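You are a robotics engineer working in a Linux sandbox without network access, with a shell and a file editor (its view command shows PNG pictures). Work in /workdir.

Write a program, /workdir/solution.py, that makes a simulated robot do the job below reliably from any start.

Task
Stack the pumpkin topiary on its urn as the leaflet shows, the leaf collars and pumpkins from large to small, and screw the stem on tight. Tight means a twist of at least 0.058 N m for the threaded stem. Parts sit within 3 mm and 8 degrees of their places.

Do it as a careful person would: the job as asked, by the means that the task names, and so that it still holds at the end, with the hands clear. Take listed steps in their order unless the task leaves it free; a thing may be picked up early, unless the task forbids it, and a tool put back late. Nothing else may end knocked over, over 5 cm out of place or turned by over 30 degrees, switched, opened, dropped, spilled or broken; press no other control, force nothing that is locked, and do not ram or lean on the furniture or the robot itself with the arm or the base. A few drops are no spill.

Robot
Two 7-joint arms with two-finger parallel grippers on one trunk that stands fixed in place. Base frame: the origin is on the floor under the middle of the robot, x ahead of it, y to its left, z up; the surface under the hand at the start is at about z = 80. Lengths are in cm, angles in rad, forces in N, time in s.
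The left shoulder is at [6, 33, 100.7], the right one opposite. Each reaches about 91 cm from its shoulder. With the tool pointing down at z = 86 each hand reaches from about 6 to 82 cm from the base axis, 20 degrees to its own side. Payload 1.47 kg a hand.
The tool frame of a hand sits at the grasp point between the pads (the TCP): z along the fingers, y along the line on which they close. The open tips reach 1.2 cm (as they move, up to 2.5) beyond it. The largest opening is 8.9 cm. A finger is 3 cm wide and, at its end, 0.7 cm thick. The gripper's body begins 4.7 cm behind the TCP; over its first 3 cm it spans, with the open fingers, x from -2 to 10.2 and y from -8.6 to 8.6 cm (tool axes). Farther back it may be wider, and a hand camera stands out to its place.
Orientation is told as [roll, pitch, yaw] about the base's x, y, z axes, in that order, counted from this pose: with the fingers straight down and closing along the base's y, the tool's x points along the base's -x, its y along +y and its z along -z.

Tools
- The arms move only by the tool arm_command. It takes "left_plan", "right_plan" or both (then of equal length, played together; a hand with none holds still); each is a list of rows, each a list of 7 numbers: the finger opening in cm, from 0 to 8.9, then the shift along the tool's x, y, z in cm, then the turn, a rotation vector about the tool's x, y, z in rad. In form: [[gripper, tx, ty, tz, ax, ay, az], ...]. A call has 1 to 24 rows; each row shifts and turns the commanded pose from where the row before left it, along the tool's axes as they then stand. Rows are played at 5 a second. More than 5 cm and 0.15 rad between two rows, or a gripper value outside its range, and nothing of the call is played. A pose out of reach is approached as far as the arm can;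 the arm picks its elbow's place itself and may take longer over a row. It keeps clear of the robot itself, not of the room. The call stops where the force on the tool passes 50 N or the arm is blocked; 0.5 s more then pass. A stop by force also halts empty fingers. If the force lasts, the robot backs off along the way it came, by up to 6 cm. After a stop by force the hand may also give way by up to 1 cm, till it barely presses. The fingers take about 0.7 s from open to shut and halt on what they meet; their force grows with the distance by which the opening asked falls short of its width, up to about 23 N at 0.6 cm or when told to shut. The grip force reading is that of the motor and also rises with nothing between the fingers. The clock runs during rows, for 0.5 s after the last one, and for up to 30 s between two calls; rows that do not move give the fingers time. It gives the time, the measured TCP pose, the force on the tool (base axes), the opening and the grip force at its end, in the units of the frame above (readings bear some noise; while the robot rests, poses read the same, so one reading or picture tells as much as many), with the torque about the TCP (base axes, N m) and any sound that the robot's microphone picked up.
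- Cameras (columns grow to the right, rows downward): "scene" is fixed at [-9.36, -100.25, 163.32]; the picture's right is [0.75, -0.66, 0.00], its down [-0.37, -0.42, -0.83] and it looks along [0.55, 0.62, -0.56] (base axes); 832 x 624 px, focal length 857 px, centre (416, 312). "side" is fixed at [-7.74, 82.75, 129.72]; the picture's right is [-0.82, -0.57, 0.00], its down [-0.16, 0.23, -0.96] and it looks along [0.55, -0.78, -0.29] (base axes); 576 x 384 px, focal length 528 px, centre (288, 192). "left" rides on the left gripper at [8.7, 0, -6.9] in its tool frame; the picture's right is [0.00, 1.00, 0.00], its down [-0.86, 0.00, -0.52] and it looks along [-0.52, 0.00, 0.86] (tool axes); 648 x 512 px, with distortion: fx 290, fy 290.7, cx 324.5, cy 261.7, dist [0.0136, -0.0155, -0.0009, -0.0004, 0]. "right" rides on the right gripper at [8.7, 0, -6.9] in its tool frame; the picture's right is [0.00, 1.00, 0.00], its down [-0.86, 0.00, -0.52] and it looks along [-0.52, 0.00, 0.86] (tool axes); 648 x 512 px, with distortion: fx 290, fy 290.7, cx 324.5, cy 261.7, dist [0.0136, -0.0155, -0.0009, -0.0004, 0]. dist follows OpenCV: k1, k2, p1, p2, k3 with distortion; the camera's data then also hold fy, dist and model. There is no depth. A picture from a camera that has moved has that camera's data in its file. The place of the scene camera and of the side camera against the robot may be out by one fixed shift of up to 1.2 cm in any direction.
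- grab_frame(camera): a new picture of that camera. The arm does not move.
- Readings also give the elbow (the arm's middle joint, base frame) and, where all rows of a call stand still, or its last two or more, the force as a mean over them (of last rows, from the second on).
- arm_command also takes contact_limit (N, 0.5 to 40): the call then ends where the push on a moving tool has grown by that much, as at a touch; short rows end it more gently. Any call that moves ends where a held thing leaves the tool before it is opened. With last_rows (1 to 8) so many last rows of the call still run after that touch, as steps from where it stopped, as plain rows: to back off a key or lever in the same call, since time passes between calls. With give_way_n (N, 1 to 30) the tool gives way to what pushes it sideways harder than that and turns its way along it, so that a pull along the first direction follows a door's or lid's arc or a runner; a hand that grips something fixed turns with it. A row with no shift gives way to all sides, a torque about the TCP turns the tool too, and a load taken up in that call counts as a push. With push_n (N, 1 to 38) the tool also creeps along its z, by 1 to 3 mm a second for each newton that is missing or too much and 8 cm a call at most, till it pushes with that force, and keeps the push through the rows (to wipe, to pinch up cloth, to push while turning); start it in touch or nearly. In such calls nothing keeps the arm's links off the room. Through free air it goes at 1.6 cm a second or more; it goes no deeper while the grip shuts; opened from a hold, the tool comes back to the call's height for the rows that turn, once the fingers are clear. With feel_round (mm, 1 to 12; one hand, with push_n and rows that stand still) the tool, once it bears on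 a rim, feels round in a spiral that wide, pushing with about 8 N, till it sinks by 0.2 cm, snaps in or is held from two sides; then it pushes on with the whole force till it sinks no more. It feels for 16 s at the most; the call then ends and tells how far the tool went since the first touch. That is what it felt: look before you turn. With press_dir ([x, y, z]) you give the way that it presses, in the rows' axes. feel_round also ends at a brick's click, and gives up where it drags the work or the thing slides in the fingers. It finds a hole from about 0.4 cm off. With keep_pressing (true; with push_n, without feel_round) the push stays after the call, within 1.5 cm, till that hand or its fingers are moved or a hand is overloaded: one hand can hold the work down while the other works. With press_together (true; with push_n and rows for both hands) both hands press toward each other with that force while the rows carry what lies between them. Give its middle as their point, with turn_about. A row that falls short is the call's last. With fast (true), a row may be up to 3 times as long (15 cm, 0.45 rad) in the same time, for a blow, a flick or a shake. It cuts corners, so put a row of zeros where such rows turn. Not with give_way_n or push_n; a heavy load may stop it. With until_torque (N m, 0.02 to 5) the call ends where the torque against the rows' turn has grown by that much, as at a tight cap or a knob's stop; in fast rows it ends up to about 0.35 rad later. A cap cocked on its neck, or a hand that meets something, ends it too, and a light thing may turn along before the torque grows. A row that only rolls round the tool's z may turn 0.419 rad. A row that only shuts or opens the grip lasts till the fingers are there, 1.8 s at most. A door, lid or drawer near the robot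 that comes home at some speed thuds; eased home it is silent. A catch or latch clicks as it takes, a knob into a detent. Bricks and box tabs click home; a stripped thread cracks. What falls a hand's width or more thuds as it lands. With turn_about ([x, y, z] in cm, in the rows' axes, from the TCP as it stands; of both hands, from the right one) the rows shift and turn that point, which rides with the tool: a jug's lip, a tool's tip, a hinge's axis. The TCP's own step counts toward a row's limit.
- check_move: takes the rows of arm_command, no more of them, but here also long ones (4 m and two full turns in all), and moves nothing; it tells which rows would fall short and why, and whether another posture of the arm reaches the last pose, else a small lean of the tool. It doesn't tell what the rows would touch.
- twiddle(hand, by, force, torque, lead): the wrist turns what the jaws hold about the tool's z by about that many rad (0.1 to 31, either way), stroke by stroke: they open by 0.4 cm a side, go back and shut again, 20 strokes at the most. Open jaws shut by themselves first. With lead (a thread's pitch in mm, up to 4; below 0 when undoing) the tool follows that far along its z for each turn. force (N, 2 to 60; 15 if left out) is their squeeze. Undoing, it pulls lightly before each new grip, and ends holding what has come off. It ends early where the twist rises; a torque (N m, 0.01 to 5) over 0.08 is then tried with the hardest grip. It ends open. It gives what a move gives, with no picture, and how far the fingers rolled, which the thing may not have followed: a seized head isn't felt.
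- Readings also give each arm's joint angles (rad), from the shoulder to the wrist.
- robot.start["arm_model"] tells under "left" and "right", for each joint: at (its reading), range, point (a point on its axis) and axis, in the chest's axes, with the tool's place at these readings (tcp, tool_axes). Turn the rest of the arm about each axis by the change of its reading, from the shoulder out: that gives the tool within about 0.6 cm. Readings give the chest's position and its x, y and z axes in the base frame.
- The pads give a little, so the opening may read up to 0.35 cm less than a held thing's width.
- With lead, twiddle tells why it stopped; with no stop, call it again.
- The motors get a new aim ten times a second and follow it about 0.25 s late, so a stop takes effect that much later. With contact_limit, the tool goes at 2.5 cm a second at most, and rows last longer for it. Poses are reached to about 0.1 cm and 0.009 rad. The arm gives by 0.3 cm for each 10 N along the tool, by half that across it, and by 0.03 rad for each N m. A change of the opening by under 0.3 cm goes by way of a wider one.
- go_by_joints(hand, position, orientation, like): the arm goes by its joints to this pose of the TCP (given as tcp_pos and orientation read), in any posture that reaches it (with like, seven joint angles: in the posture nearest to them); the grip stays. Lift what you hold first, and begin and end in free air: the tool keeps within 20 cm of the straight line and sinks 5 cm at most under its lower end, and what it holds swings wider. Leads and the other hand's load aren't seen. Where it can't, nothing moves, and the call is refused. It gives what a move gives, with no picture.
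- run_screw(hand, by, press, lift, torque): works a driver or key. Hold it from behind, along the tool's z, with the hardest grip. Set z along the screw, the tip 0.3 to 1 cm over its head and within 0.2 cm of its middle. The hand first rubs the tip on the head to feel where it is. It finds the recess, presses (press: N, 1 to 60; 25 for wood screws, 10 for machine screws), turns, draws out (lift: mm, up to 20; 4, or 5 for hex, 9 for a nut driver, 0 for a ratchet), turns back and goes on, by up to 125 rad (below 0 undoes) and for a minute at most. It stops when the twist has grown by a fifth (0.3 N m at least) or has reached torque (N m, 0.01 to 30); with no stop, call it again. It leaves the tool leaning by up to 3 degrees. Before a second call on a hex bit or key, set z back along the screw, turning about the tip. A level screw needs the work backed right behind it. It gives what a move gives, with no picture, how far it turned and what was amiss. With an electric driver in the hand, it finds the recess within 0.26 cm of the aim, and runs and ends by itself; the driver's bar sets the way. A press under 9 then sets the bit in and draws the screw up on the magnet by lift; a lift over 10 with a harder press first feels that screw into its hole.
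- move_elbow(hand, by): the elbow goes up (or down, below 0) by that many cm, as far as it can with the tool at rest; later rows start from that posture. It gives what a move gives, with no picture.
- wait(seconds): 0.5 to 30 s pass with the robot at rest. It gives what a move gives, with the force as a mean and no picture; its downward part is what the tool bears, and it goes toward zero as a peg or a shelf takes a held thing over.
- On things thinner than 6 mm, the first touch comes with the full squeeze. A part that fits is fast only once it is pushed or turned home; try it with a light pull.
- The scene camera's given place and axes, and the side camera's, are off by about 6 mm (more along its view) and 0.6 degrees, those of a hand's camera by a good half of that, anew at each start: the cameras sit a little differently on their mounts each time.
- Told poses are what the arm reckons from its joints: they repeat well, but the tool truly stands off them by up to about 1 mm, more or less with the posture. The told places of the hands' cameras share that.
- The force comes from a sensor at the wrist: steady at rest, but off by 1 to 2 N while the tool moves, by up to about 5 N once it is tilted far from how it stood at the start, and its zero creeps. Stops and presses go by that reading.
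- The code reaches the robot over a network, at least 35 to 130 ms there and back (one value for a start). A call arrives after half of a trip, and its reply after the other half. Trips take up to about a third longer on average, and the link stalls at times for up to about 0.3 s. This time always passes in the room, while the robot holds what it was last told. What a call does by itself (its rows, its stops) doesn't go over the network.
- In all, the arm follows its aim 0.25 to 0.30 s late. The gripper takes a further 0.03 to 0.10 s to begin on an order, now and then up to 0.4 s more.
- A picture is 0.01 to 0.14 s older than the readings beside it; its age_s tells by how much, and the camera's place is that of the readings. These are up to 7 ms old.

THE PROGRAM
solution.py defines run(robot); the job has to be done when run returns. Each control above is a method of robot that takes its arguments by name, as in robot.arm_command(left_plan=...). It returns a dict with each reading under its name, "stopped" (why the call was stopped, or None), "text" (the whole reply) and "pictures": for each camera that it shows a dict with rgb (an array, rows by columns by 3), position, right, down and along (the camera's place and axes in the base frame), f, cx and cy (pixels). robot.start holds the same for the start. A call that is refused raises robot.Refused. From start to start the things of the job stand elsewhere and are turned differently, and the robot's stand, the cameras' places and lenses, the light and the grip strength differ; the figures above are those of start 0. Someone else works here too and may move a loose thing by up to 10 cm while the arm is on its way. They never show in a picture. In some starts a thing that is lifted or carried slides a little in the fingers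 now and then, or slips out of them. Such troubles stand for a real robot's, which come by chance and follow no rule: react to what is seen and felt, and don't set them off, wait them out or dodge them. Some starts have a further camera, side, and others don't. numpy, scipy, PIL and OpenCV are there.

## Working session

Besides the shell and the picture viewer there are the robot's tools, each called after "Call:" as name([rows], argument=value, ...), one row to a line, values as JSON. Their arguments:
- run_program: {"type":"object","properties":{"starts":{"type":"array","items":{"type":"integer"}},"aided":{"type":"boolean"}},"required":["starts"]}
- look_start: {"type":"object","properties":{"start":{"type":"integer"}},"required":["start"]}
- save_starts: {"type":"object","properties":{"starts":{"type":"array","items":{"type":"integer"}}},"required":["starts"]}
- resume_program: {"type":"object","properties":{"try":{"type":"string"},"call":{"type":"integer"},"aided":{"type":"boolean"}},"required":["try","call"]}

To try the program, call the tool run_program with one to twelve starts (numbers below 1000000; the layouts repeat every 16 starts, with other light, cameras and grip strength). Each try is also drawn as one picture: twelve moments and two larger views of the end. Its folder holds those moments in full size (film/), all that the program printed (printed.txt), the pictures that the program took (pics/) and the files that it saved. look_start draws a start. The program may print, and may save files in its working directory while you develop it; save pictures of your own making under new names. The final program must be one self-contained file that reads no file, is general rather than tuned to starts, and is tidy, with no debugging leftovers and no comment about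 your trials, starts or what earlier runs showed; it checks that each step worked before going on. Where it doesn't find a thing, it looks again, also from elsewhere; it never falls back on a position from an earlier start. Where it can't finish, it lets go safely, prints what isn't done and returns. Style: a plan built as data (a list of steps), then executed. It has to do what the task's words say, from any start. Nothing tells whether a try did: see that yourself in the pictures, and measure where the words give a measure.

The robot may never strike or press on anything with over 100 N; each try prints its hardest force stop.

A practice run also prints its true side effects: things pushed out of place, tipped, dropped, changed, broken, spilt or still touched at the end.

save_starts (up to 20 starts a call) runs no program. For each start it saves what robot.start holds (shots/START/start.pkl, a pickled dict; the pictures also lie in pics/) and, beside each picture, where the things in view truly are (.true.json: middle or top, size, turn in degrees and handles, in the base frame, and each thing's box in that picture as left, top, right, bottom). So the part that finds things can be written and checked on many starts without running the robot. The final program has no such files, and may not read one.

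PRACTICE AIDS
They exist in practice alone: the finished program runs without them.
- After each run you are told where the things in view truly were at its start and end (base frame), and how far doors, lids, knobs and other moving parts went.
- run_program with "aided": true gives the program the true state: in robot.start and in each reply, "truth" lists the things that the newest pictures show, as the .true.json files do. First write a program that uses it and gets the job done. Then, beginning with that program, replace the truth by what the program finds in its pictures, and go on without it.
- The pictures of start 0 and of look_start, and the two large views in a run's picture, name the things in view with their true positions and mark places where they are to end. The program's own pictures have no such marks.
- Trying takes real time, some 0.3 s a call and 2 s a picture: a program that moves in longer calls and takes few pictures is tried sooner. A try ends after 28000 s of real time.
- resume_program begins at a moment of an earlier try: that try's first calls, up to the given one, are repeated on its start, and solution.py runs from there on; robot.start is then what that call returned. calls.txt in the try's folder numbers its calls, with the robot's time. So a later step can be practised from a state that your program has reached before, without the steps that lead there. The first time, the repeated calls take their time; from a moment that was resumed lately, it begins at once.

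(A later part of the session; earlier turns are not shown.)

```bash
cd /workdir && cat dev/src/10_geom.py dev/src/15_parts.py dev/src/20_arm.py dev/src/30_space.py
```

```text
"""Stacks the pumpkin topiary on its urn and screws the stem on. Lengths are in cm, angles in rad."""
import math
from dataclasses import dataclass
from functools import cached_property

import cv2
import numpy as np
from scipy import ndimage
from scipy.optimize import least_squares
from scipy.spatial.transform import Rotation

HANDS = ("left", "right")
UP = np.array([0.0, 0.0, 1.0])
TABLE_Z = 80.0
BOARD_Z = 80.9
WIDE_OPEN = 8.9


class Trouble(Exception):
    """A step did not work out."""


class DeadEnd(Trouble):
    """Trouble that another attempt would not mend."""


# ---------------------------------------------------------------- geometry

def unit(v):
    v = np.asarray(v, float)
    return v / np.maximum(np.linalg.norm(v, axis=-1, keepdims=True), 1e-12)


def norm(v):
    return np.linalg.norm(v, axis=-1)


def turn(vector):
    return Rotation.from_rotvec(np.array(vector, float)).as_matrix()


def turn_vector(matrix):
    return Rotation.from_matrix(matrix).as_rotvec()


def angle_between(a, b):
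    return math.acos(float(np.clip(unit(a) @ unit(b), -1, 1)))


def heading(yaw):
    return np.array([math.cos(yaw), math.sin(yaw), 0.0])


def frame_along(axis):
    """The frame that the shortest turn from upright to this axis gives."""
    side = np.cross(UP, axis)
    if norm(side) < 1e-9:
        return np.eye(3) if axis[2] > 0 else np.diag([1.0, -1.0, -1.0])
    return turn(unit(side) * angle_between(UP, axis))


def circle(radius, z=0.0, count=24):
    """Points on a level circle and the outward directions there."""
    angles = np.arange(count) * 2 * np.pi / count
    outward = np.stack([np.cos(angles), np.sin(angles), 0 * angles], -1)
    return radius * outward + z * UP, outward


def lattice(reach, step, rises):
    steps = np.arange(-reach, reach + 1e-6, step)
    return np.stack(np.meshgrid(steps, steps, rises), -1).reshape(-1, 3)


def grid_points(xs, ys, z):
    return np.stack(np.broadcast_arrays(xs[:, None], ys[None], z), -1)


FINGERS_DOWN = np.diag([-1.0, 1.0, -1.0])


def tool_axes(yaw, lean):
    """Fingers down, then leaning to point along the heading yaw; the camera is then on the low side."""
    return turn([0, 0, yaw]) @ turn([0, -lean, 0]) @ FINGERS_DOWN


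@dataclass
class Pose:
    p: np.ndarray
    R: np.ndarray

    def __matmul__(self, other):
        return Pose(self.p + self.R @ other.p, self.R @ other.R)

    def inverse(self):
        return Pose(-self.R.T @ self.p, self.R.T)

    def apply(self, points):
        return np.asarray(points, float) @ self.R.T + self.p

    def shifted(self, by):
        return Pose(self.p + by, self.R)

    def backed(self, by):
        return self.shifted(-by * self.R[:, 2])

    def towards(self, other, share):
        return Pose(self.p + share * (other.p - self.p), self.R @ turn(share * turn_vector(self.R.T @ other.R)))

    def steps_to(self, other, shift, angle):
        return max(1, math.ceil(max(norm(other.p - self.p) / shift, norm(turn_vector(self.R.T @ other.R)) / angle)))

    @property
    def axis(self):
        return self.R[:, 2]


# ---------------------------------------------------------------- the things of the job

@dataclass(frozen=True)
class Part:
    name: str
    kind: str
    colour: str
    radius: float
    height: float
    grip_width: float


URN = Part("urn", "urn", "moss", 4.9, 6.2, 0.0)
LARGE_COLLAR = Part("large leaf collar", "collar", "brown", 4.85, 1.6, 2.6)
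LARGE_PUMPKIN = Part("large pumpkin", "pumpkin", "green", 2.95, 4.4, 5.8)
MIDDLE_COLLAR = Part("middle leaf collar", "collar", "orange", 3.9, 1.6, 2.6)
MIDDLE_PUMPKIN = Part("middle pumpkin", "pumpkin", "white", 2.5, 3.8, 4.9)
SMALL_COLLAR = Part("small leaf collar", "collar", "red", 3.25, 1.6, 2.6)
SMALL_PUMPKIN = Part("small pumpkin", "pumpkin", "teal", 2.05, 3.2, 4.05)
STEM = Part("stem", "stem", "bark", 1.05, 3.4, 1.6)
STACK = (LARGE_COLLAR, LARGE_PUMPKIN, MIDDLE_COLLAR, MIDDLE_PUMPKIN, SMALL_COLLAR, SMALL_PUMPKIN, STEM)

MOSS_Z = 86.0
MOSS_RADIUS = 4.35
ROD_TOP_Z = 103.1
ROD_RADIUS = 0.3
HUB_RADIUS = 1.35
LEAF_DEPTH = 1.33
HOLE_RADIUS = 0.39


# ---------------------------------------------------------------- the robot's body

FINGER_HALF_WIDTH = 1.5


def tip_reach(gap):
    """How far the finger tips stand beyond the TCP; the linkage swings them forward as they close."""
    return -3.0 + math.sqrt(5.5 ** 2 - (gap / 2 - 0.9) ** 2)


def gripper_balls(gap):
    """Balls (x, y, z, radius) in the tool frame that cover the gripper: first the fingers, then the rest."""
    tip, half = tip_reach(gap), gap / 2
    fingers = [(x, s * (half + 0.35), tip - back, 0.4)
               for s in (-1, 1) for x in (-1.1, 0, 1.1) for back in (0.4, 1.3, 2.2, 3.1)]
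    rest = []
    for s in (-1, 1):
        rest += [(0, s * (half + 1.2), tip - 3.9, 1.5), (0, s * (half + 2.1), tip - 5.8, 1.3),
                 (0, s * (half + 3.0), tip - 7.6, 1.3)]
    rest += [(x, y, -5.9, 1.3) for x in (-1.0, 1.0) for y in (-4, -2, 0, 2, 4)]
    rest += [(0, y, z, r) for y in (-2.6, 0, 2.6) for z, r in ((-7.8, 2.8), (-10.5, 3.2), (-13.2, 3.6))]
    rest += [(-4.7, y, z, 1.15) for y in (-0.8, 0.8) for z in (-9.1, -10.9)]
    rest += [(9.5, 0, -8.0, 1.9), (7.3, 0, -9.8, 0.9), (5.5, 0, -11.0, 0.9)]
    rest += [(0, 0, -16.8, 5.3), (0, 0, -21, 4.5), (0, 0, -25, 4.5)]
    return np.array(fingers), np.array(rest, float)


class Arm:
    """Kinematics of one arm, for many postures at once."""

    def __init__(self, model, chest):
        self.rest = np.array(model["at"])
        self.limits = np.array(model["range"])
        self.points = chest.apply(model["point"])
        self.axes = unit(model["axis"]) @ chest.R.T
        self.tool = chest @ Pose(np.array(model["tcp"]), Rotation.from_matrix(np.array(model["tool_axes"]).T).as_matrix())
        self.skews = np.array([np.cross(np.eye(3), a) for a in self.axes])
        shoulder, elbow, wrist = self.points[0], self.points[3], self.points[4]
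        bend = wrist + self.axes[4] * ((elbow - wrist) @ self.axes[4])
        balls = [(2, shoulder + share * (elbow - shoulder), 7.0) for share in (0, 0.35, 0.7, 1)]
        balls += [(3, (elbow + bend) / 2 + 0.1 * (wrist - bend), 6.5)]
        balls += [(4, bend + share * (wrist - bend), 6.0) for share in (0.25, 0.43, 0.61, 0.8)]
        balls += [(4, wrist + side * self.axes[5], 5.5) for side in (-3.5, 3.5)]
        balls += [(5, (wrist + self.points[6]) / 2, 4.5)]
        self.ball_link = [b[0] for b in balls]
        self.ball_at = np.array([b[1] for b in balls])
        self.ball_radius = np.array([b[2] for b in balls])

    def links(self, q):
        """Turn and shift of each link, shaped (n, 7, 3, 3) and (n, 7, 3)."""
        d = np.atleast_2d(q) - self.rest
        turns = (np.eye(3) + np.sin(d)[..., None, None] * self.skews
                 + (1 - np.cos(d))[..., None, None] * (self.skews @ self.skews))
        shifts = self.points - np.einsum("njab,jb->nja", turns, self.points)
        for j in range(1, 7):
            shifts[:, j] = shifts[:, j - 1] + np.einsum("nab,nb->na", turns[:, j - 1], shifts[:, j])
            turns[:, j] = turns[:, j - 1] @ turns[:, j]
        return turns, shifts

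    def tool_of(self, turns, shifts):
        return turns[:, 6] @ self.tool.p + shifts[:, 6], turns[:, 6] @ self.tool.R

    def pose(self, q):
        p, R = self.tool_of(*self.links(q))
        return Pose(p[0], R[0])

    def balls(self, q, carried):
        """Middles (n, m, 3) and radii (m) of the arm's balls and of those carried in the tool frame."""
        turns, shifts = self.links(q)
        own = np.einsum("nmab,mb->nma", turns[:, self.ball_link], self.ball_at) + shifts[:, self.ball_link]
        p, R = self.tool_of(turns, shifts)
        at_tool = np.einsum("nab,mb->nma", R, carried[:, :3]) + p[:, None]
        return np.concatenate([own, at_tool], 1), np.concatenate([self.ball_radius, carried[:, 3]])

    def solve(self, q, p, R, rounds, damping=1e-3):
        """Moves postures to the tool poses by least joint motion, as the robot does. Gives them, the miss and the ease."""
        q = np.array(q, float)
        for i in range(rounds + 1):
            turns, shifts = self.links(q)
            now_p, now_R = self.tool_of(turns, shifts)
            axes = np.einsum("njab,jb->nja", turns, self.axes)
            points = np.einsum("njab,jb->nja", turns, self.points) + shifts
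            jacobian = np.concatenate([np.cross(axes, now_p[:, None] - points) / 30, axes], 2)
            error = np.concatenate([(p - now_p) / 30, turn_vector(R @ now_R.transpose(0, 2, 1))], 1)
            square = jacobian.transpose(0, 2, 1) @ jacobian
            if i == rounds:
                return q, norm(error), np.sqrt(np.abs(np.linalg.eigvalsh(square)[:, 0]))
            step = (jacobian @ np.linalg.solve(square + damping * np.eye(6), error[..., None]))[..., 0]
            q += step * np.minimum(1, 0.5 / np.maximum(np.abs(step).max(1, keepdims=True), 1e-9))

    def slack(self, q):
        return np.minimum(q - self.limits[:, 0], self.limits[:, 1] - q).min(-1)

    def postures(self, p, R):
        """Elbow-up postures, with the elbow swung to several sides, for each tool pose. Gives them and their pose's index."""
        swings = np.array([-1.3, -0.85, -0.4, 0.0, 0.4, 0.85, 1.3])
        index = np.repeat(np.arange(len(p)), len(swings))
        p, R, swing = p[index], R[index], np.tile(swings, len(p))
        wrist = p - 22 * R[:, :, 2] - self.points[0]
        now = self.points[4] - self.points[0]
        q = np.tile(self.rest, (len(p), 1))
        ahead = np.sign(np.cross(self.axes[1], UP) @ now)
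        aim = np.arctan2(wrist[:, 1], wrist[:, 0])
        first = np.cross(self.axes[1], UP) * ahead
        q[:, 0] += (aim - math.atan2(first[1], first[0])) * self.axes[0][2]
        q[:, 1] = np.clip((norm(wrist) - 38) / 28, 0.15, 1.2) * ahead
        q[:, 0] -= 0.7 * swing * self.axes[0][2] * self.axes[2][2] / abs(self.axes[2][2])
        q[:, 2] = swing
        q[:, 3] = np.clip(2.7 - (norm(wrist) - 25) / 22, 0.7, 2.6)
        q[:, 4], q[:, 5] = 0.0, 0.9
        _, now_R = self.tool_of(*self.links(q))
        last_axis = np.sign(self.axes[6] @ self.tool.axis)
        local = now_R.transpose(0, 2, 1) @ R
        q[:, 6] += last_axis * np.arctan2(local[:, 1, 0] - local[:, 0, 1], local[:, 0, 0] + local[:, 1, 1])
        q, miss, _ = self.solve(q, p, R, 14)
        q[:, ::2] = (q[:, ::2] + np.pi) % (2 * np.pi) - np.pi
        good = (miss < 2e-3) & (self.slack(q) > 0.08)
        return q[good], index[good]


# ---------------------------------------------------------------- what is in the way

GRID_LOW = np.array([20.0, -78.0, TABLE_Z])
GRID_SHAPE = (76, 130, 50)
NEAR_X, FAR_X = 39.0, 88.0
MAP_STEP = 0.25
MAP_XS, MAP_YS = (GRID_LOW[k] + np.arange(0, GRID_SHAPE[k], MAP_STEP) for k in (0, 1))


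def drum_distance(points, pose, radius, half_height):
    local = (points - pose.p) @ pose.R
    out = np.stack([np.hypot(local[..., 0], local[..., 1]) - radius, np.abs(local[..., 2]) - half_height], -1)
    return norm(np.maximum(out, 0)) + np.minimum(out.max(-1), 0)


def drums_of(part, pose):
    """Drums (pose, radius, half height) that cover a thing. The urn's pose is at the moss, the others' at their middles."""
    if part.kind == "urn":
        rod = (ROD_TOP_Z - MOSS_Z) / 2
        return [(pose.backed(4), 4.1, 2), (pose.backed(0.9), part.radius, 1.2), (pose.backed(-rod), ROD_RADIUS, rod)]
    if part.kind == "collar":
        return [(pose.backed(0.55), part.radius, 0.25), (pose, HUB_RADIUS, part.height / 2)]
    return [(pose, part.radius, part.height / 2)]


def balls_of(part, pose):
    """Balls (x, y, z, radius) that cover a carried part."""
    if part.kind == "collar":
        middles, radii = np.vstack([circle(part.radius - 0.4, -0.4, 12)[0], np.zeros(3)]), [0.4] * 12 + [0.8]
    elif part.kind == "stem":
        middles, radii = np.outer([-0.8, 0, 0.8], UP), [0.9] * 3
    else:
        middles, radii = circle(part.radius - part.height / 2, 0, 6)[0], [part.height / 2] * 6
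    return np.column_stack([pose.apply(middles), radii])


class Space:
    """The table, the boards and the surroundings as maps, and the things of the job by their last known poses."""

    def __init__(self):
        self.poses = {}
        unknown = np.broadcast_to(MAP_XS[::4, None] > NEAR_X, GRID_SHAPE[:2])
        self.set_room(np.full((len(MAP_XS), len(MAP_YS)), BOARD_Z), np.zeros(GRID_SHAPE[:2], bool),
                      np.where(unknown, ROD_TOP_Z, TABLE_Z))

    def set_room(self, floor, bare, heights):
        self.floor, self.bare = floor, bare
        solid = GRID_LOW[2] + np.arange(GRID_SHAPE[2]) < heights[..., None] - 1e-6
        self.distance = ndimage.distance_transform_edt(~solid).astype(np.float32) - 0.5

    def floor_at(self, points):
        cell = np.clip(np.rint((points[..., :2] - GRID_LOW[:2]) / MAP_STEP).astype(int), 0, np.array(self.floor.shape) - 1)
        return self.floor[cell[..., 0], cell[..., 1]]

    def gaps(self, middles, radii, ignore=(), floor=True):
        """Free distance around each ball."""
        cells = np.moveaxis(middles - GRID_LOW, -1, 0)
        gap = ndimage.map_coordinates(self.distance, cells, order=1, mode="nearest")
        if floor:
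            gap = np.minimum(gap, middles[..., 2] - np.where(np.greater(radii, 1), BOARD_Z - 0.3, self.floor_at(middles)))
        for part, pose in self.poses.items():
            if part not in ignore:
                for drum in drums_of(part, pose):
                    gap = np.minimum(gap, drum_distance(middles, *drum))
        return gap - radii

    def free_spots(self, part, near, count=4):
        """Roomy places on bare, level ground where the part could stand, as its poses there."""
        cells = grid_points(MAP_XS[::4], MAP_YS[::4], self.floor[::4, ::4] + part.height / 2)
        level = np.maximum(*(ndimage.distance_transform_edt(self.bare & (self.floor[::4, ::4] == z)) for z in (TABLE_Z, BOARD_Z)))
        room = self.gaps(cells, part.radius, floor=False)
        cost = 0.08 * norm(cells - near) + 12 / np.clip(room, 1, 12) + 4 / np.clip(level - part.radius, 0.5, 5)
        cost[(level < part.radius + 1.5) | (room < 3) | (cells[..., 0] < 38) | (cells[..., 0] > 70)] = np.inf
        spots = []
        while len(spots) < count and np.isfinite(cost.min()):
            place = cells[np.unravel_index(cost.argmin(), cost.shape)]
            spots.append(Pose(place, np.eye(3)))
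            cost[norm(cells - place) < 9] = np.inf
        return spots
```

```bash
cd /workdir && cat dev/src/35_view.py dev/src/40_hand.py dev/src/75_grip.py
```

```text
# ---------------------------------------------------------------- cameras

MOUNT = Pose(np.array([8.66, 0.0, -6.9]), np.array([[0, 1, 0], [-0.856, 0, -0.517], [-0.517, 0, 0.856]]).T)
MOUNT.R = Rotation.from_matrix(MOUNT.R).as_matrix()
PALM_EDGE = (2.4, 0.0, -4.5)


class View:
    """A picture with the pose of its camera (x right, y down, z along)."""

    def __init__(self, picture, mount=None, board_tone=None, gap=WIDE_OPEN):
        self.picture, self.board_tone, self.gap, self.summed = picture, board_tone, gap, {}
        axes = np.array([picture["right"], picture["down"], picture["along"]], float).T
        self.camera = Pose(np.array(picture["position"], float), Rotation.from_matrix(axes).as_matrix())
        self.tool = None
        if mount is not None:
            self.tool = self.camera @ MOUNT.inverse()
            self.camera = self.tool @ mount
        self.focal = np.array([picture["f"], picture.get("fy", picture["f"])])
        self.middle = np.array([picture["cx"], picture["cy"]]) - 0.5
        self.lens = np.array(picture.get("dist", np.zeros(5)), float)
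        self.rgb = np.asarray(picture["rgb"], np.float32)

    def project(self, points, camera=None):
        camera = camera or self.camera
        local = (np.asarray(points, float) - camera.p) @ camera.R
        ahead = np.maximum(local[..., 2], 0.3)
        x, y = np.clip(local[..., 0] / ahead, -1.3, 1.3), np.clip(local[..., 1] / ahead, -1.3, 1.3)
        k1, k2, p1, p2, k3 = self.lens
        r2 = x * x + y * y
        bulge = 1 + r2 * (k1 + r2 * (k2 + r2 * k3))
        bent = np.stack([x * bulge + 2 * p1 * x * y + p2 * (r2 + 2 * x * x),
                         y * bulge + p1 * (r2 + 2 * y * y) + 2 * p2 * x * y], -1)
        return np.where(local[..., 2:] > 0.3, bent * self.focal + self.middle, -1e3)

    def rays(self, pixels):
        bent = (np.asarray(pixels, float) - self.middle) / self.focal
        flat = cv2.undistortPoints(bent.reshape(-1, 1, 2), np.eye(3), self.lens).reshape(bent.shape)
        return unit(np.concatenate([flat, np.ones(flat.shape[:-1] + (1,))], -1)) @ self.camera.R.T

    def inside(self, pixels, margin=1):
        size = np.array(self.rgb.shape[1::-1])
        return ((pixels >= margin) & (pixels <= size - 1 - margin)).all(-1)

    @cached_property
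    def unblocked(self):
        """The pixels that the camera's own gripper leaves free."""
        free = np.ones(self.rgb.shape[:2], np.uint8)
        if self.tool is not None:
            balls = np.vstack(gripper_balls(self.gap))
            balls = balls[(balls[:, 2] > -6.5) & (balls[:, 0] < 4)]
            middles = self.tool.apply(balls[:, :3])
            depths = np.maximum((middles - self.camera.p) @ self.camera.axis, 4)
            for (x, y), radius in zip(self.project(middles), (balls[:, 3] + 0.25) * self.focal[0] / depths):
                cv2.circle(free, (int(x), int(y)), int(radius), 0, -1)
            free[int(self.project(self.tool.apply(PALM_EDGE))[1]):] = 0
        return free

    def sees(self, points):
        pixels = self.project(points)
        return self.inside(pixels, 2) & (sample(self.unblocked, pixels) > 0)

    @cached_property
    def tones(self):
        return tones_of(self.rgb, 0.9) - self.board_tone

    @cached_property
    def shares(self):
        return colour_shares(self.tones)

    def share(self, *colours):
        if colours not in self.summed:
            self.summed[colours] = sum(self.shares[colour].astype(np.float32) for colour in colours) / 255
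        return self.summed[colours]


def sample(image, pixels):
    """The image's values at pixels of any array shape, by linear interpolation."""
    flat = np.asarray(pixels, np.float32).reshape(-1, 2)
    padded = np.concatenate([flat, np.zeros((512 - len(flat) % 512, 2), np.float32)]).reshape(-1, 512, 2)
    values = cv2.remap(image, padded, None, cv2.INTER_LINEAR, borderMode=cv2.BORDER_REPLICATE)
    return values.reshape(-1, *image.shape[2:])[:len(flat)].reshape(np.shape(pixels)[:-1] + image.shape[2:])


def tool_for_camera(position, axes):
    return Pose(position - axes @ MOUNT.p, axes)


# ---------------------------------------------------------------- moving

CRUISE_Z = 110.0
CARRY_ZS = (91.0, 97.0, 103.0)


@dataclass
class Route:
    """Tool poses to pass in straight moves, and the posture to begin them in."""
    hand: "Hand"
    cost: float
    posture: np.ndarray
    poses: list
    choice: int


def cheapest(options):
    return min((option for option in options if option), key=lambda option: option.cost, default=None)


class Hand:
    """One arm with its gripper: its readings, its moves and what it holds."""

    def __init__(self, rig, name):
        self.rig, self.name, self.side = rig, name, 1 if name == "left" else -1
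        start = rig.robot.start
        self.arm = Arm(start["arm_model"][name], Pose(np.array(start["chest position"]), np.array(start["chest axes"]).T))
        self.asked_gap = WIDE_OPEN
        self.part, self.held = None, None
        self.mount, self.board_tone = None, None

    def reading(self, what):
        return np.array(self.rig.readings[f"{self.name}_{what}"], float)

    @property
    def pose(self):
        return Pose(self.reading("tcp_pos"), Rotation.from_euler("xyz", self.reading("orientation")).as_matrix() @ FINGERS_DOWN)

    @property
    def q(self):
        return self.reading("joint angles")

    @property
    def gap(self):
        return float(self.reading("finger_gap"))

    @property
    def other(self):
        return self.rig.hands[HANDS[1 - HANDS.index(self.name)]]

    @property
    def holds(self):
        return self.part is not None and abs(self.gap - self.part.grip_width) < 0.5

    def check_grip(self):
        if not self.holds:
            raise Trouble(f"the {self.part.name} is not in the fingers")

    def carried(self):
        load = [balls_of(self.part, self.held)] if self.part else []
        return np.vstack([*gripper_balls(self.gap), *load])

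    def look(self):
        picture = self.rig.robot.grab_frame(camera=self.name)["pictures"][self.name]
        return View(picture, self.mount or MOUNT, self.board_tone, self.gap)

    def clearance(self, q, carried=None, ignore=(), partner=True):
        """The least free distance at each posture, counting the other arm as it stands."""
        middles, radii = self.arm.balls(q, self.carried() if carried is None else carried)
        gap = self.rig.space.gaps(middles, radii, ignore).min(1)
        if partner:
            theirs, their_radii = self.other.arm.balls(self.other.q, self.other.carried())
            big, their_big = radii > 1.25, their_radii > 1.25
            apart = norm(middles[:, big, None] - theirs[0, their_big]) - radii[big, None] - their_radii[their_big]
            gap = np.minimum(gap, apart.min((1, 2)) - 1.5)
        return gap

    def way_is_free(self, a, b, margin):
        count = int(np.abs(b - a).max() / 0.025) + 2
        return self.clearance(np.linspace(a, b, count)).min() >= margin

    def find_way(self, goal):
        """Postures that lead to the goal through free air. A part is carried as low as can be, so that it can't fall far;
        all other ways but short ones go over the top."""
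        start = self.q
        ends = self.clearance(np.array([start, goal])).min()
        short = norm(self.arm.pose(goal).p - self.pose.p) < 15 and np.abs(goal - start).max() < 1
        for margin in (min(3.0, ends - 0.3), min(1.0, ends - 0.3)):
            if short and self.way_is_free(start, goal, margin):
                return [goal]
            for height in CARRY_ZS if self.part else ():
                up, over = (self.levelled(q, height, margin) for q in (start, goal))
                way = self.way_through(up, self.level_vias((up + over) / 2, height), over, 2.5)
                if way:
                    return [*way, goal]
            up, over = (self.levelled(q, max(CRUISE_Z, self.arm.pose(q).p[2]), margin) for q in (start, goal))
            for spread in (0.25, 0.5, 0.8):
                way = self.way_through(up, (up + over) / 2 + self.rig.random.normal(0, spread, (60, 7)), over, margin)
                if way:
                    return [*way, goal]
        return None

    def way_through(self, a, vias, b, margin):
        """The free way between two postures: straight, or else through the nearest of the vias that serves."""
        if self.way_is_free(a, b, margin):
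            return [a, b]
        vias = vias[(self.clearance(vias) > margin) & (self.arm.slack(vias) > 0.1)]
        for via in sorted(vias, key=lambda v: norm(v - a) + norm(v - b))[:20]:
            if self.way_is_free(a, via, margin) and self.way_is_free(via, b, margin):
                return [a, via, b]
        return None

    def level_vias(self, q, height):
        """Postures like this one, with the tool at this height round about and well over the table."""
        pose = self.arm.pose(q)
        places = pose.p * (1, 1, 0) + lattice(16, 4, [height])
        places = places[places[:, 0] > NEAR_X]
        vias, miss, _ = self.arm.solve(np.tile(q, (len(places), 1)), places, pose.R, 6)
        return np.vstack([q, vias[miss < 0.01]])

    def levelled(self, q, height, margin):
        """The posture with the tool drawn back, and up or down to this height, as far as the way is free."""
        pose, best = self.arm.pose(q), q
        rise = height - pose.p[2]
        back = unit((self.arm.points[0] - pose.p if rise > 0 else pose.R[:, 0]) * [1, 1, 0])
        margin = margin if rise > 0 else max(margin, 1.5)
        for drift in (0.3, 0.0, 0.8):
            now = q
            for by in np.linspace(0, rise, math.ceil(abs(rise) / 3) + 1)[1:]:
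                step, miss, _ = self.arm.solve(now[None], pose.p + by * UP + abs(by) * drift * back, pose.R, 4)
                if miss[0] > 0.02 or self.arm.slack(step[0]) < 0.03 or not self.way_is_free(q, step[0], margin):
                    break
                now = step[0]
            if abs(self.arm.pose(now).p[2] - height) < abs(self.arm.pose(best).p[2] - height) - 0.1:
                best = now
        return best

    def travel(self, goal):
        """Goes by the joints to a posture."""
        way = self.find_way(goal)
        if way is None:
            raise Trouble(f"no free way for the {self.name} arm")
        for target in way:
            start = self.q
            legs = math.ceil(np.abs(target - start).max() - 0.015)
            for q in np.linspace(start, target, legs + 1)[1:]:
                pose = self.arm.pose(q)
                angles = Rotation.from_matrix(pose.R @ FINGERS_DOWN).as_euler("xyz")
                reply = self.rig.call("go_by_joints", hand=self.name, position=pose.p.tolist(), like=q.tolist(),
                                      orientation=angles.tolist())
                if reply["stopped"]:
                    raise Trouble(f"the {self.name} arm was stopped: {reply['stopped']}")

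    def rows_to(self, target, shift):
        start = self.pose
        count = start.steps_to(target, shift, 0.14)
        poses = [start.towards(target, i / count) for i in range(count + 1)]
        steps = [a.inverse() @ b for a, b in zip(poses, poses[1:])]
        return [[self.asked_gap, *step.p.tolist(), *turn_vector(step.R).tolist()] for step in steps]

    def play(self, rows, **options):
        for first in range(0, len(rows), 24):
            reply = self.rig.call("arm_command", **{f"{self.name}_plan": rows[first:first + 24]}, **options)
            if reply["stopped"]:
                break
        return reply["stopped"]

    def move(self, target, shift=3.5, **options):
        """Goes in a straight line. Gives the reason if it was stopped."""
        return self.play(self.rows_to(target, shift), **options)

    def go(self, target, **options):
        """Goes in a straight line through free air."""
        stopped = self.move(target, **options)
        if stopped:
            raise Trouble(f"the {self.name} arm was stopped: {stopped}")

    def swing(self, angle, twist, press=0):
        """Turns the held part clockwise round the vertical, gathering speed gently and pressing down with this force.
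        Gives the reason if it was stopped, as it is when the twist has grown by this much."""
        down = self.pose.R.T @ -UP
        steps = np.minimum(0.035 * np.arange(1, 20), 0.11)
        steps = steps[:np.searchsorted(np.cumsum(steps), angle) + 1]
        steps, options = steps * angle / steps.sum(), {}
        if press:
            steps, options = [0, 0, *steps], {"push_n": press, "press_dir": down.tolist()}
        rows = [[self.asked_gap, 0, 0, 0, *(step * down).tolist()] for step in steps]
        return self.play(rows, turn_about=self.held.p.tolist(), until_torque=twist, **options)

    def grip(self, gap):
        self.asked_gap = float(np.clip(gap, 0, WIDE_OPEN))
        if abs(self.asked_gap - self.gap) > 0.15:
            self.play([[self.asked_gap, 0, 0, 0, 0, 0, 0]])

    def follow(self, q, legs, gap, ignore=()):
        """Tries straight moves in thought. Each leg is (positions, axes), one per posture.
        Gives the last postures and the least clearance, joint slack and ease on the way."""
        p, R = self.arm.tool_of(*self.arm.links(q))
        carried = gripper_balls(gap)[1]
        clear, slack, ease = self.clearance(q, carried, ignore), self.arm.slack(q), np.ones(len(q))
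        for to_p, to_R in legs:
            spin = turn_vector(R.transpose(0, 2, 1) @ to_R)
            count = max(1, math.ceil(max(norm(to_p - p).max() / 2.5, norm(spin).max() / 0.15)))
            for share in np.arange(1, count + 1) / count:
                q, miss, easy = self.arm.solve(q, p + share * (to_p - p), R @ turn(share * spin), 2)
                clear = np.minimum(clear, self.clearance(q, carried, ignore))
                slack = np.minimum(slack, self.arm.slack(q))
                ease = np.minimum(ease, np.where(miss < 0.004, easy, 0))
            p, R = to_p, to_R
        return q, clear, slack, ease

    def best_way(self, ways, gap, costs=0.0, ignore=(), least=0.5):
        """Of several ways, each a list of tool poses, gives the best one as a Route, or None."""
        if not ways:
            return None
        p = np.array([[pose.p for pose in way] for way in ways])
        R = np.array([[pose.R for pose in way] for way in ways])
        q, index = self.arm.postures(p[:, 0], R[:, 0])
        near, miss, _ = self.arm.solve(np.tile(self.q, (len(ways), 1)), p[:, 0], R[:, 0], 14)
        q, index = np.vstack([q, near[miss < 2e-3]]), np.concatenate([index, np.flatnonzero(miss < 2e-3)])
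        if len(q) == 0:
            return None
        legs = [(p[index, k], R[index, k]) for k in range(1, p.shape[1])]
        _, clear, slack, ease = self.follow(q, legs or [(p[index, 0], R[index, 0])], gap, ignore)
        cost = (np.zeros(len(ways)) + costs)[index]
        cost += 2 / np.clip(clear, 0.2, 4) + 0.15 / np.clip(slack, 0.05, 0.5) + 0.06 / np.clip(ease, 0.01, 0.2)
        cost += 0.06 * np.abs(q - self.q).sum(1) + 0.2 * np.abs(q[:, 2]) + 1.5 * np.maximum(np.abs(q[:, 1]) - 1.3, 0)
        cost[(clear < least) | (slack < 0.1) | (ease < 0.06)] = np.inf
        best = int(np.argmin(cost))
        return Route(self, float(cost[best]), q[best], ways[index[best]], int(index[best])) if np.isfinite(cost[best]) else None

    def enter(self, route):
        """Goes to the beginning of a route."""
        if route is None:
            raise Trouble(f"the {self.name} arm can't get there")
        self.travel(route.posture)

    def park(self):
        places = [[Pose(np.array([x, self.side * y, z]), tool_axes(self.side * yaw, 0))]
                  for x, y, z in ((30, 44, 114), (26, 52, 116)) for yaw in (-0.9, -0.45, 0.45, 0.9)]
        if min(norm(way[0].p - self.pose.p) for way in places) > 3:
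            self.enter(self.best_way(places, self.gap))


class Rig:
    """The robot with its newest readings."""

    def __init__(self, robot):
        self.robot, self.readings = robot, robot.start
        self.space, self.random = Space(), np.random.default_rng(0)
        self.hands = {name: Hand(self, name) for name in HANDS}

    def call(self, control, **arguments):
        try:
            self.readings = getattr(self.robot, control)(**arguments)
        except self.robot.Refused as refusal:
            raise Trouble(f"{control} was refused: {refusal}") from refusal
        return self.readings


# ---------------------------------------------------------------- ways to take and put a part

YAWS = np.arange(24) * np.pi / 12
BACK_OFF = 6.0
STROKE = np.pi / 3
UPRIGHT = 0.09
# Leans of the tool against the part's axis. With the camera on the low side, the rod passes the gripper's body.
THREADING_LEANS = {"collar": (0.66, 0.55, 0.3), "pumpkin": (0.66, 0.55, 0.3), "stem": (0.0, 0.3, 0.5, 0.7)}
MOVING_LEANS = {"collar": (0.0, 0.35, -0.35, 0.6, -0.6), "pumpkin": (0.0, 0.35, -0.35, 0.65, -0.65, -0.95),
                "stem": (0.0, 0.35, -0.35, -0.8, -0.95, -1.1)}
LOOKS = ((0, -0.2), (2, -0.55), (0, 0.1), (0, 0.4), (7, -0.2), (7, 0.3), (6, 0.6), (13, 0.6))


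@dataclass
class Grasp:
    """A part's pose, the tool's lean against it, the route to take it and the route to put it where it is to go."""
    pose: Pose
    lean: float
    take: Route
    put: Route

    @property
    def cost(self):
        return self.take.cost + self.put.cost


def opening_for(part):
    return part.grip_width + 2.2


def with_level_y(pose):
    return Pose(pose.p, turn([0, 0, math.atan2(pose.axis[1], pose.axis[0])]) @ turn([0, angle_between(UP, pose.axis), 0]))


def tool_at(part, pose, yaw, lean):
    """The tool's pose that holds a part by its axis, as deep as the finger tips may go. They stay clear of a collar's
    leaves: pressed down, these would catch in a fabric leaf under them."""
    sine, cosine = math.sin(lean), math.cos(lean)
    height, offset, lowest = {"collar": (0.6, 1.5 * sine, -0.1), "pumpkin": (0.0, 0.6 * sine, 0.4 - part.height / 2),
                              "stem": (0.7, 0.0, -0.6) if abs(lean) < 0.5 else (0.9, -0.9 * sine, -1.35)}[part.kind]
    bite = min(1.3, (height - lowest - FINGER_HALF_WIDTH * abs(sine) + offset * sine) / cosine)
    axes = tool_axes(yaw, lean)
    return pose @ Pose(height * UP - axes @ (offset, 0, tip_reach(part.grip_width) - bite), axes)


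def finger_room(space, part, tool):
    """How free the fingers are round a part and on their way to it; below zero they would touch something."""
    corners = [(x, side * (gap / 2 + y), tip_reach(gap)) for gap in (part.grip_width, opening_for(part))
               for x in (-FINGER_HALF_WIDTH, FINGER_HALF_WIDTH) for side in (-1, 1) for y in (0, 0.7)]
    corners, balls = tool.apply(corners), gripper_balls(opening_for(part))[0]
    if (corners[:, 2] - space.floor_at(corners)).min() < 0.05:
        return -np.inf
    return space.gaps(tool.apply(balls[:, :3]), balls[:, 3], (part,), floor=False).min() - 0.15


def table_route(hand, part, poses, lean, overlap=0.0):
    """The best route down to a part at one of these poses on the table and away again, or None.
    The fingers may reach by the overlap into the room kept round other things."""
    space, ways, costs = hand.rig.space, [], []
    for pose, yaw in ((pose, yaw) for pose in poses for yaw in YAWS):
        tool = tool_at(part, pose, yaw, lean)
        room = finger_room(space, part, tool) + overlap
        if room > 0 and tool.axis[2] < -0.35:
            away = tool.shifted(UP).backed(BACK_OFF)
            load = np.vstack([balls_of(part, pose.shifted(UP + share * (away.p - tool.p - UP))) for share in (0.3, 0.6, 1)])
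            squeeze = -min(space.gaps(load[:, :3], load[:, 3], (part,), floor=False).min() - 0.3, 0)
            ways.append([away, tool.backed(2), tool])
            costs.append(1 / min(room + 0.3, 2) + 4 * squeeze + 0.4 * abs(lean) + 3 * abs(tool.R[2, 1]))
    return hand.best_way(ways, opening_for(part), costs, (part,), least=0.3 - overlap / 2)


def seat_of(part, urn):
    """The pose of a part in the finished topiary."""
    below = sum(other.height for other in STACK[:STACK.index(part)])
    return urn.shifted((below + part.height / 2) * UP)


def over_rod(part, urn, gap):
    return urn.shifted((ROD_TOP_Z - MOSS_Z + gap + part.height / 2) * UP)


def rod_route(hand, part, lean):
    """The best route from a look at the urn over the rod, down to the part's seat and away, or None.
    For the stem it takes in the swing of a stroke."""
    urn, ways = hand.rig.space.poses[URN], []
    for yaw in YAWS:
        over, seat = (tool_at(part, pose, yaw, lean) for pose in (over_rod(part, urn, 2.2), seat_of(part, urn)))
        if part is STEM:
            swung = tool_at(part, seat_of(part, urn).shifted(UP), yaw - STROKE, lean)
            ending = [seat.backed(4.5), seat, swung, swung.backed(3.5)]
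        else:
            ending = [seat, seat.backed(BACK_OFF + 1)]
        ways.append([over.shifted(UP - (3 + 9 * lean) * heading(yaw)), over, *ending])
    return hand.best_way(ways, opening_for(part), 2 * lean * (part is STEM), (part,), least=0.5)


def threading_grasp(hands, part, pose):
    """The best way to take a part straight to the rod; None if it is tilted or hemmed in."""
    if angle_between(pose.axis, UP) > UPRIGHT:
        return None
    pose, options = Pose(pose.p + (pose.axis - UP) * 0.45 * part.height, np.eye(3)), []
    for hand, lean in ((hand, lean) for hand in hands for lean in THREADING_LEANS[part.kind]):
        put = rod_route(hand, part, lean)
        take = put and table_route(hand, part, [pose], lean)
        options.append(take and Grasp(pose, lean, take, put))
    return cheapest(options)


def setting_route(hand, part, lean):
    """The best route that stands a part upright on a free spot from which it can be threaded, or None."""
    space = hand.rig.space
    return table_route(hand, part, space.free_spots(part, np.array([48, 18 * hand.side - 8, TABLE_Z]), 3), lean)


def moving_grasp(hands, part, pose, overlap):
    """The best way to stand a part on a free spot. A pumpkin that leans a little rights itself, however it is held."""
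    poses = [with_level_y(pose)]
    if part.kind == "pumpkin" and angle_between(pose.axis, UP) < 0.65:
        poses.append(Pose(pose.p, np.eye(3)))
    for taken_as in poses:
        takes = [(lean, table_route(hand, part, [taken_as], lean, overlap)) for hand in hands for lean in MOVING_LEANS[part.kind]]
        options = []
        for lean, take in sorted((one for one in takes if one[1]), key=lambda one: one[1].cost):
            if not options or take.cost < cheapest(options).cost - 2.5:
                put = setting_route(take.hand, part, lean)
                options += [Grasp(taken_as, lean, take, put)] if put else []
        if options:
            return cheapest(options)
    return None


def looking_route(hand, part, place):
    """The best route to three views of a place from above, or None."""
    ways, costs = [], []
    near, spread = (29.0, 7.0) if part is URN else (15.5, 5.0)
    for farther, lean in LOOKS:
        for yaw in YAWS[::2]:
            slant = max(0, lean + 0.15)
            middle = place + (near + farther) * (math.cos(slant) * UP - math.sin(slant) * heading(yaw))
            eyes = np.array([middle + spread * heading(yaw + angle) for angle in (np.pi, 1.05, -1.05)])
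            sights = place + np.linspace(0.1, 1, 12)[:, None, None] * (eyes - place)
            hidden = (hand.rig.space.gaps(sights, 0.7 * part.radius, (part,), floor=False) < 0).any(0).sum()
            ways.append([tool_for_camera(eye, tool_axes(yaw, lean)) for eye in eyes])
            costs.append(1.2 * abs(lean + 0.2) + 0.25 * farther + 1.0 * hidden * (part is not URN))
    return hand.best_way(ways, WIDE_OPEN, costs, least=1.5)
```

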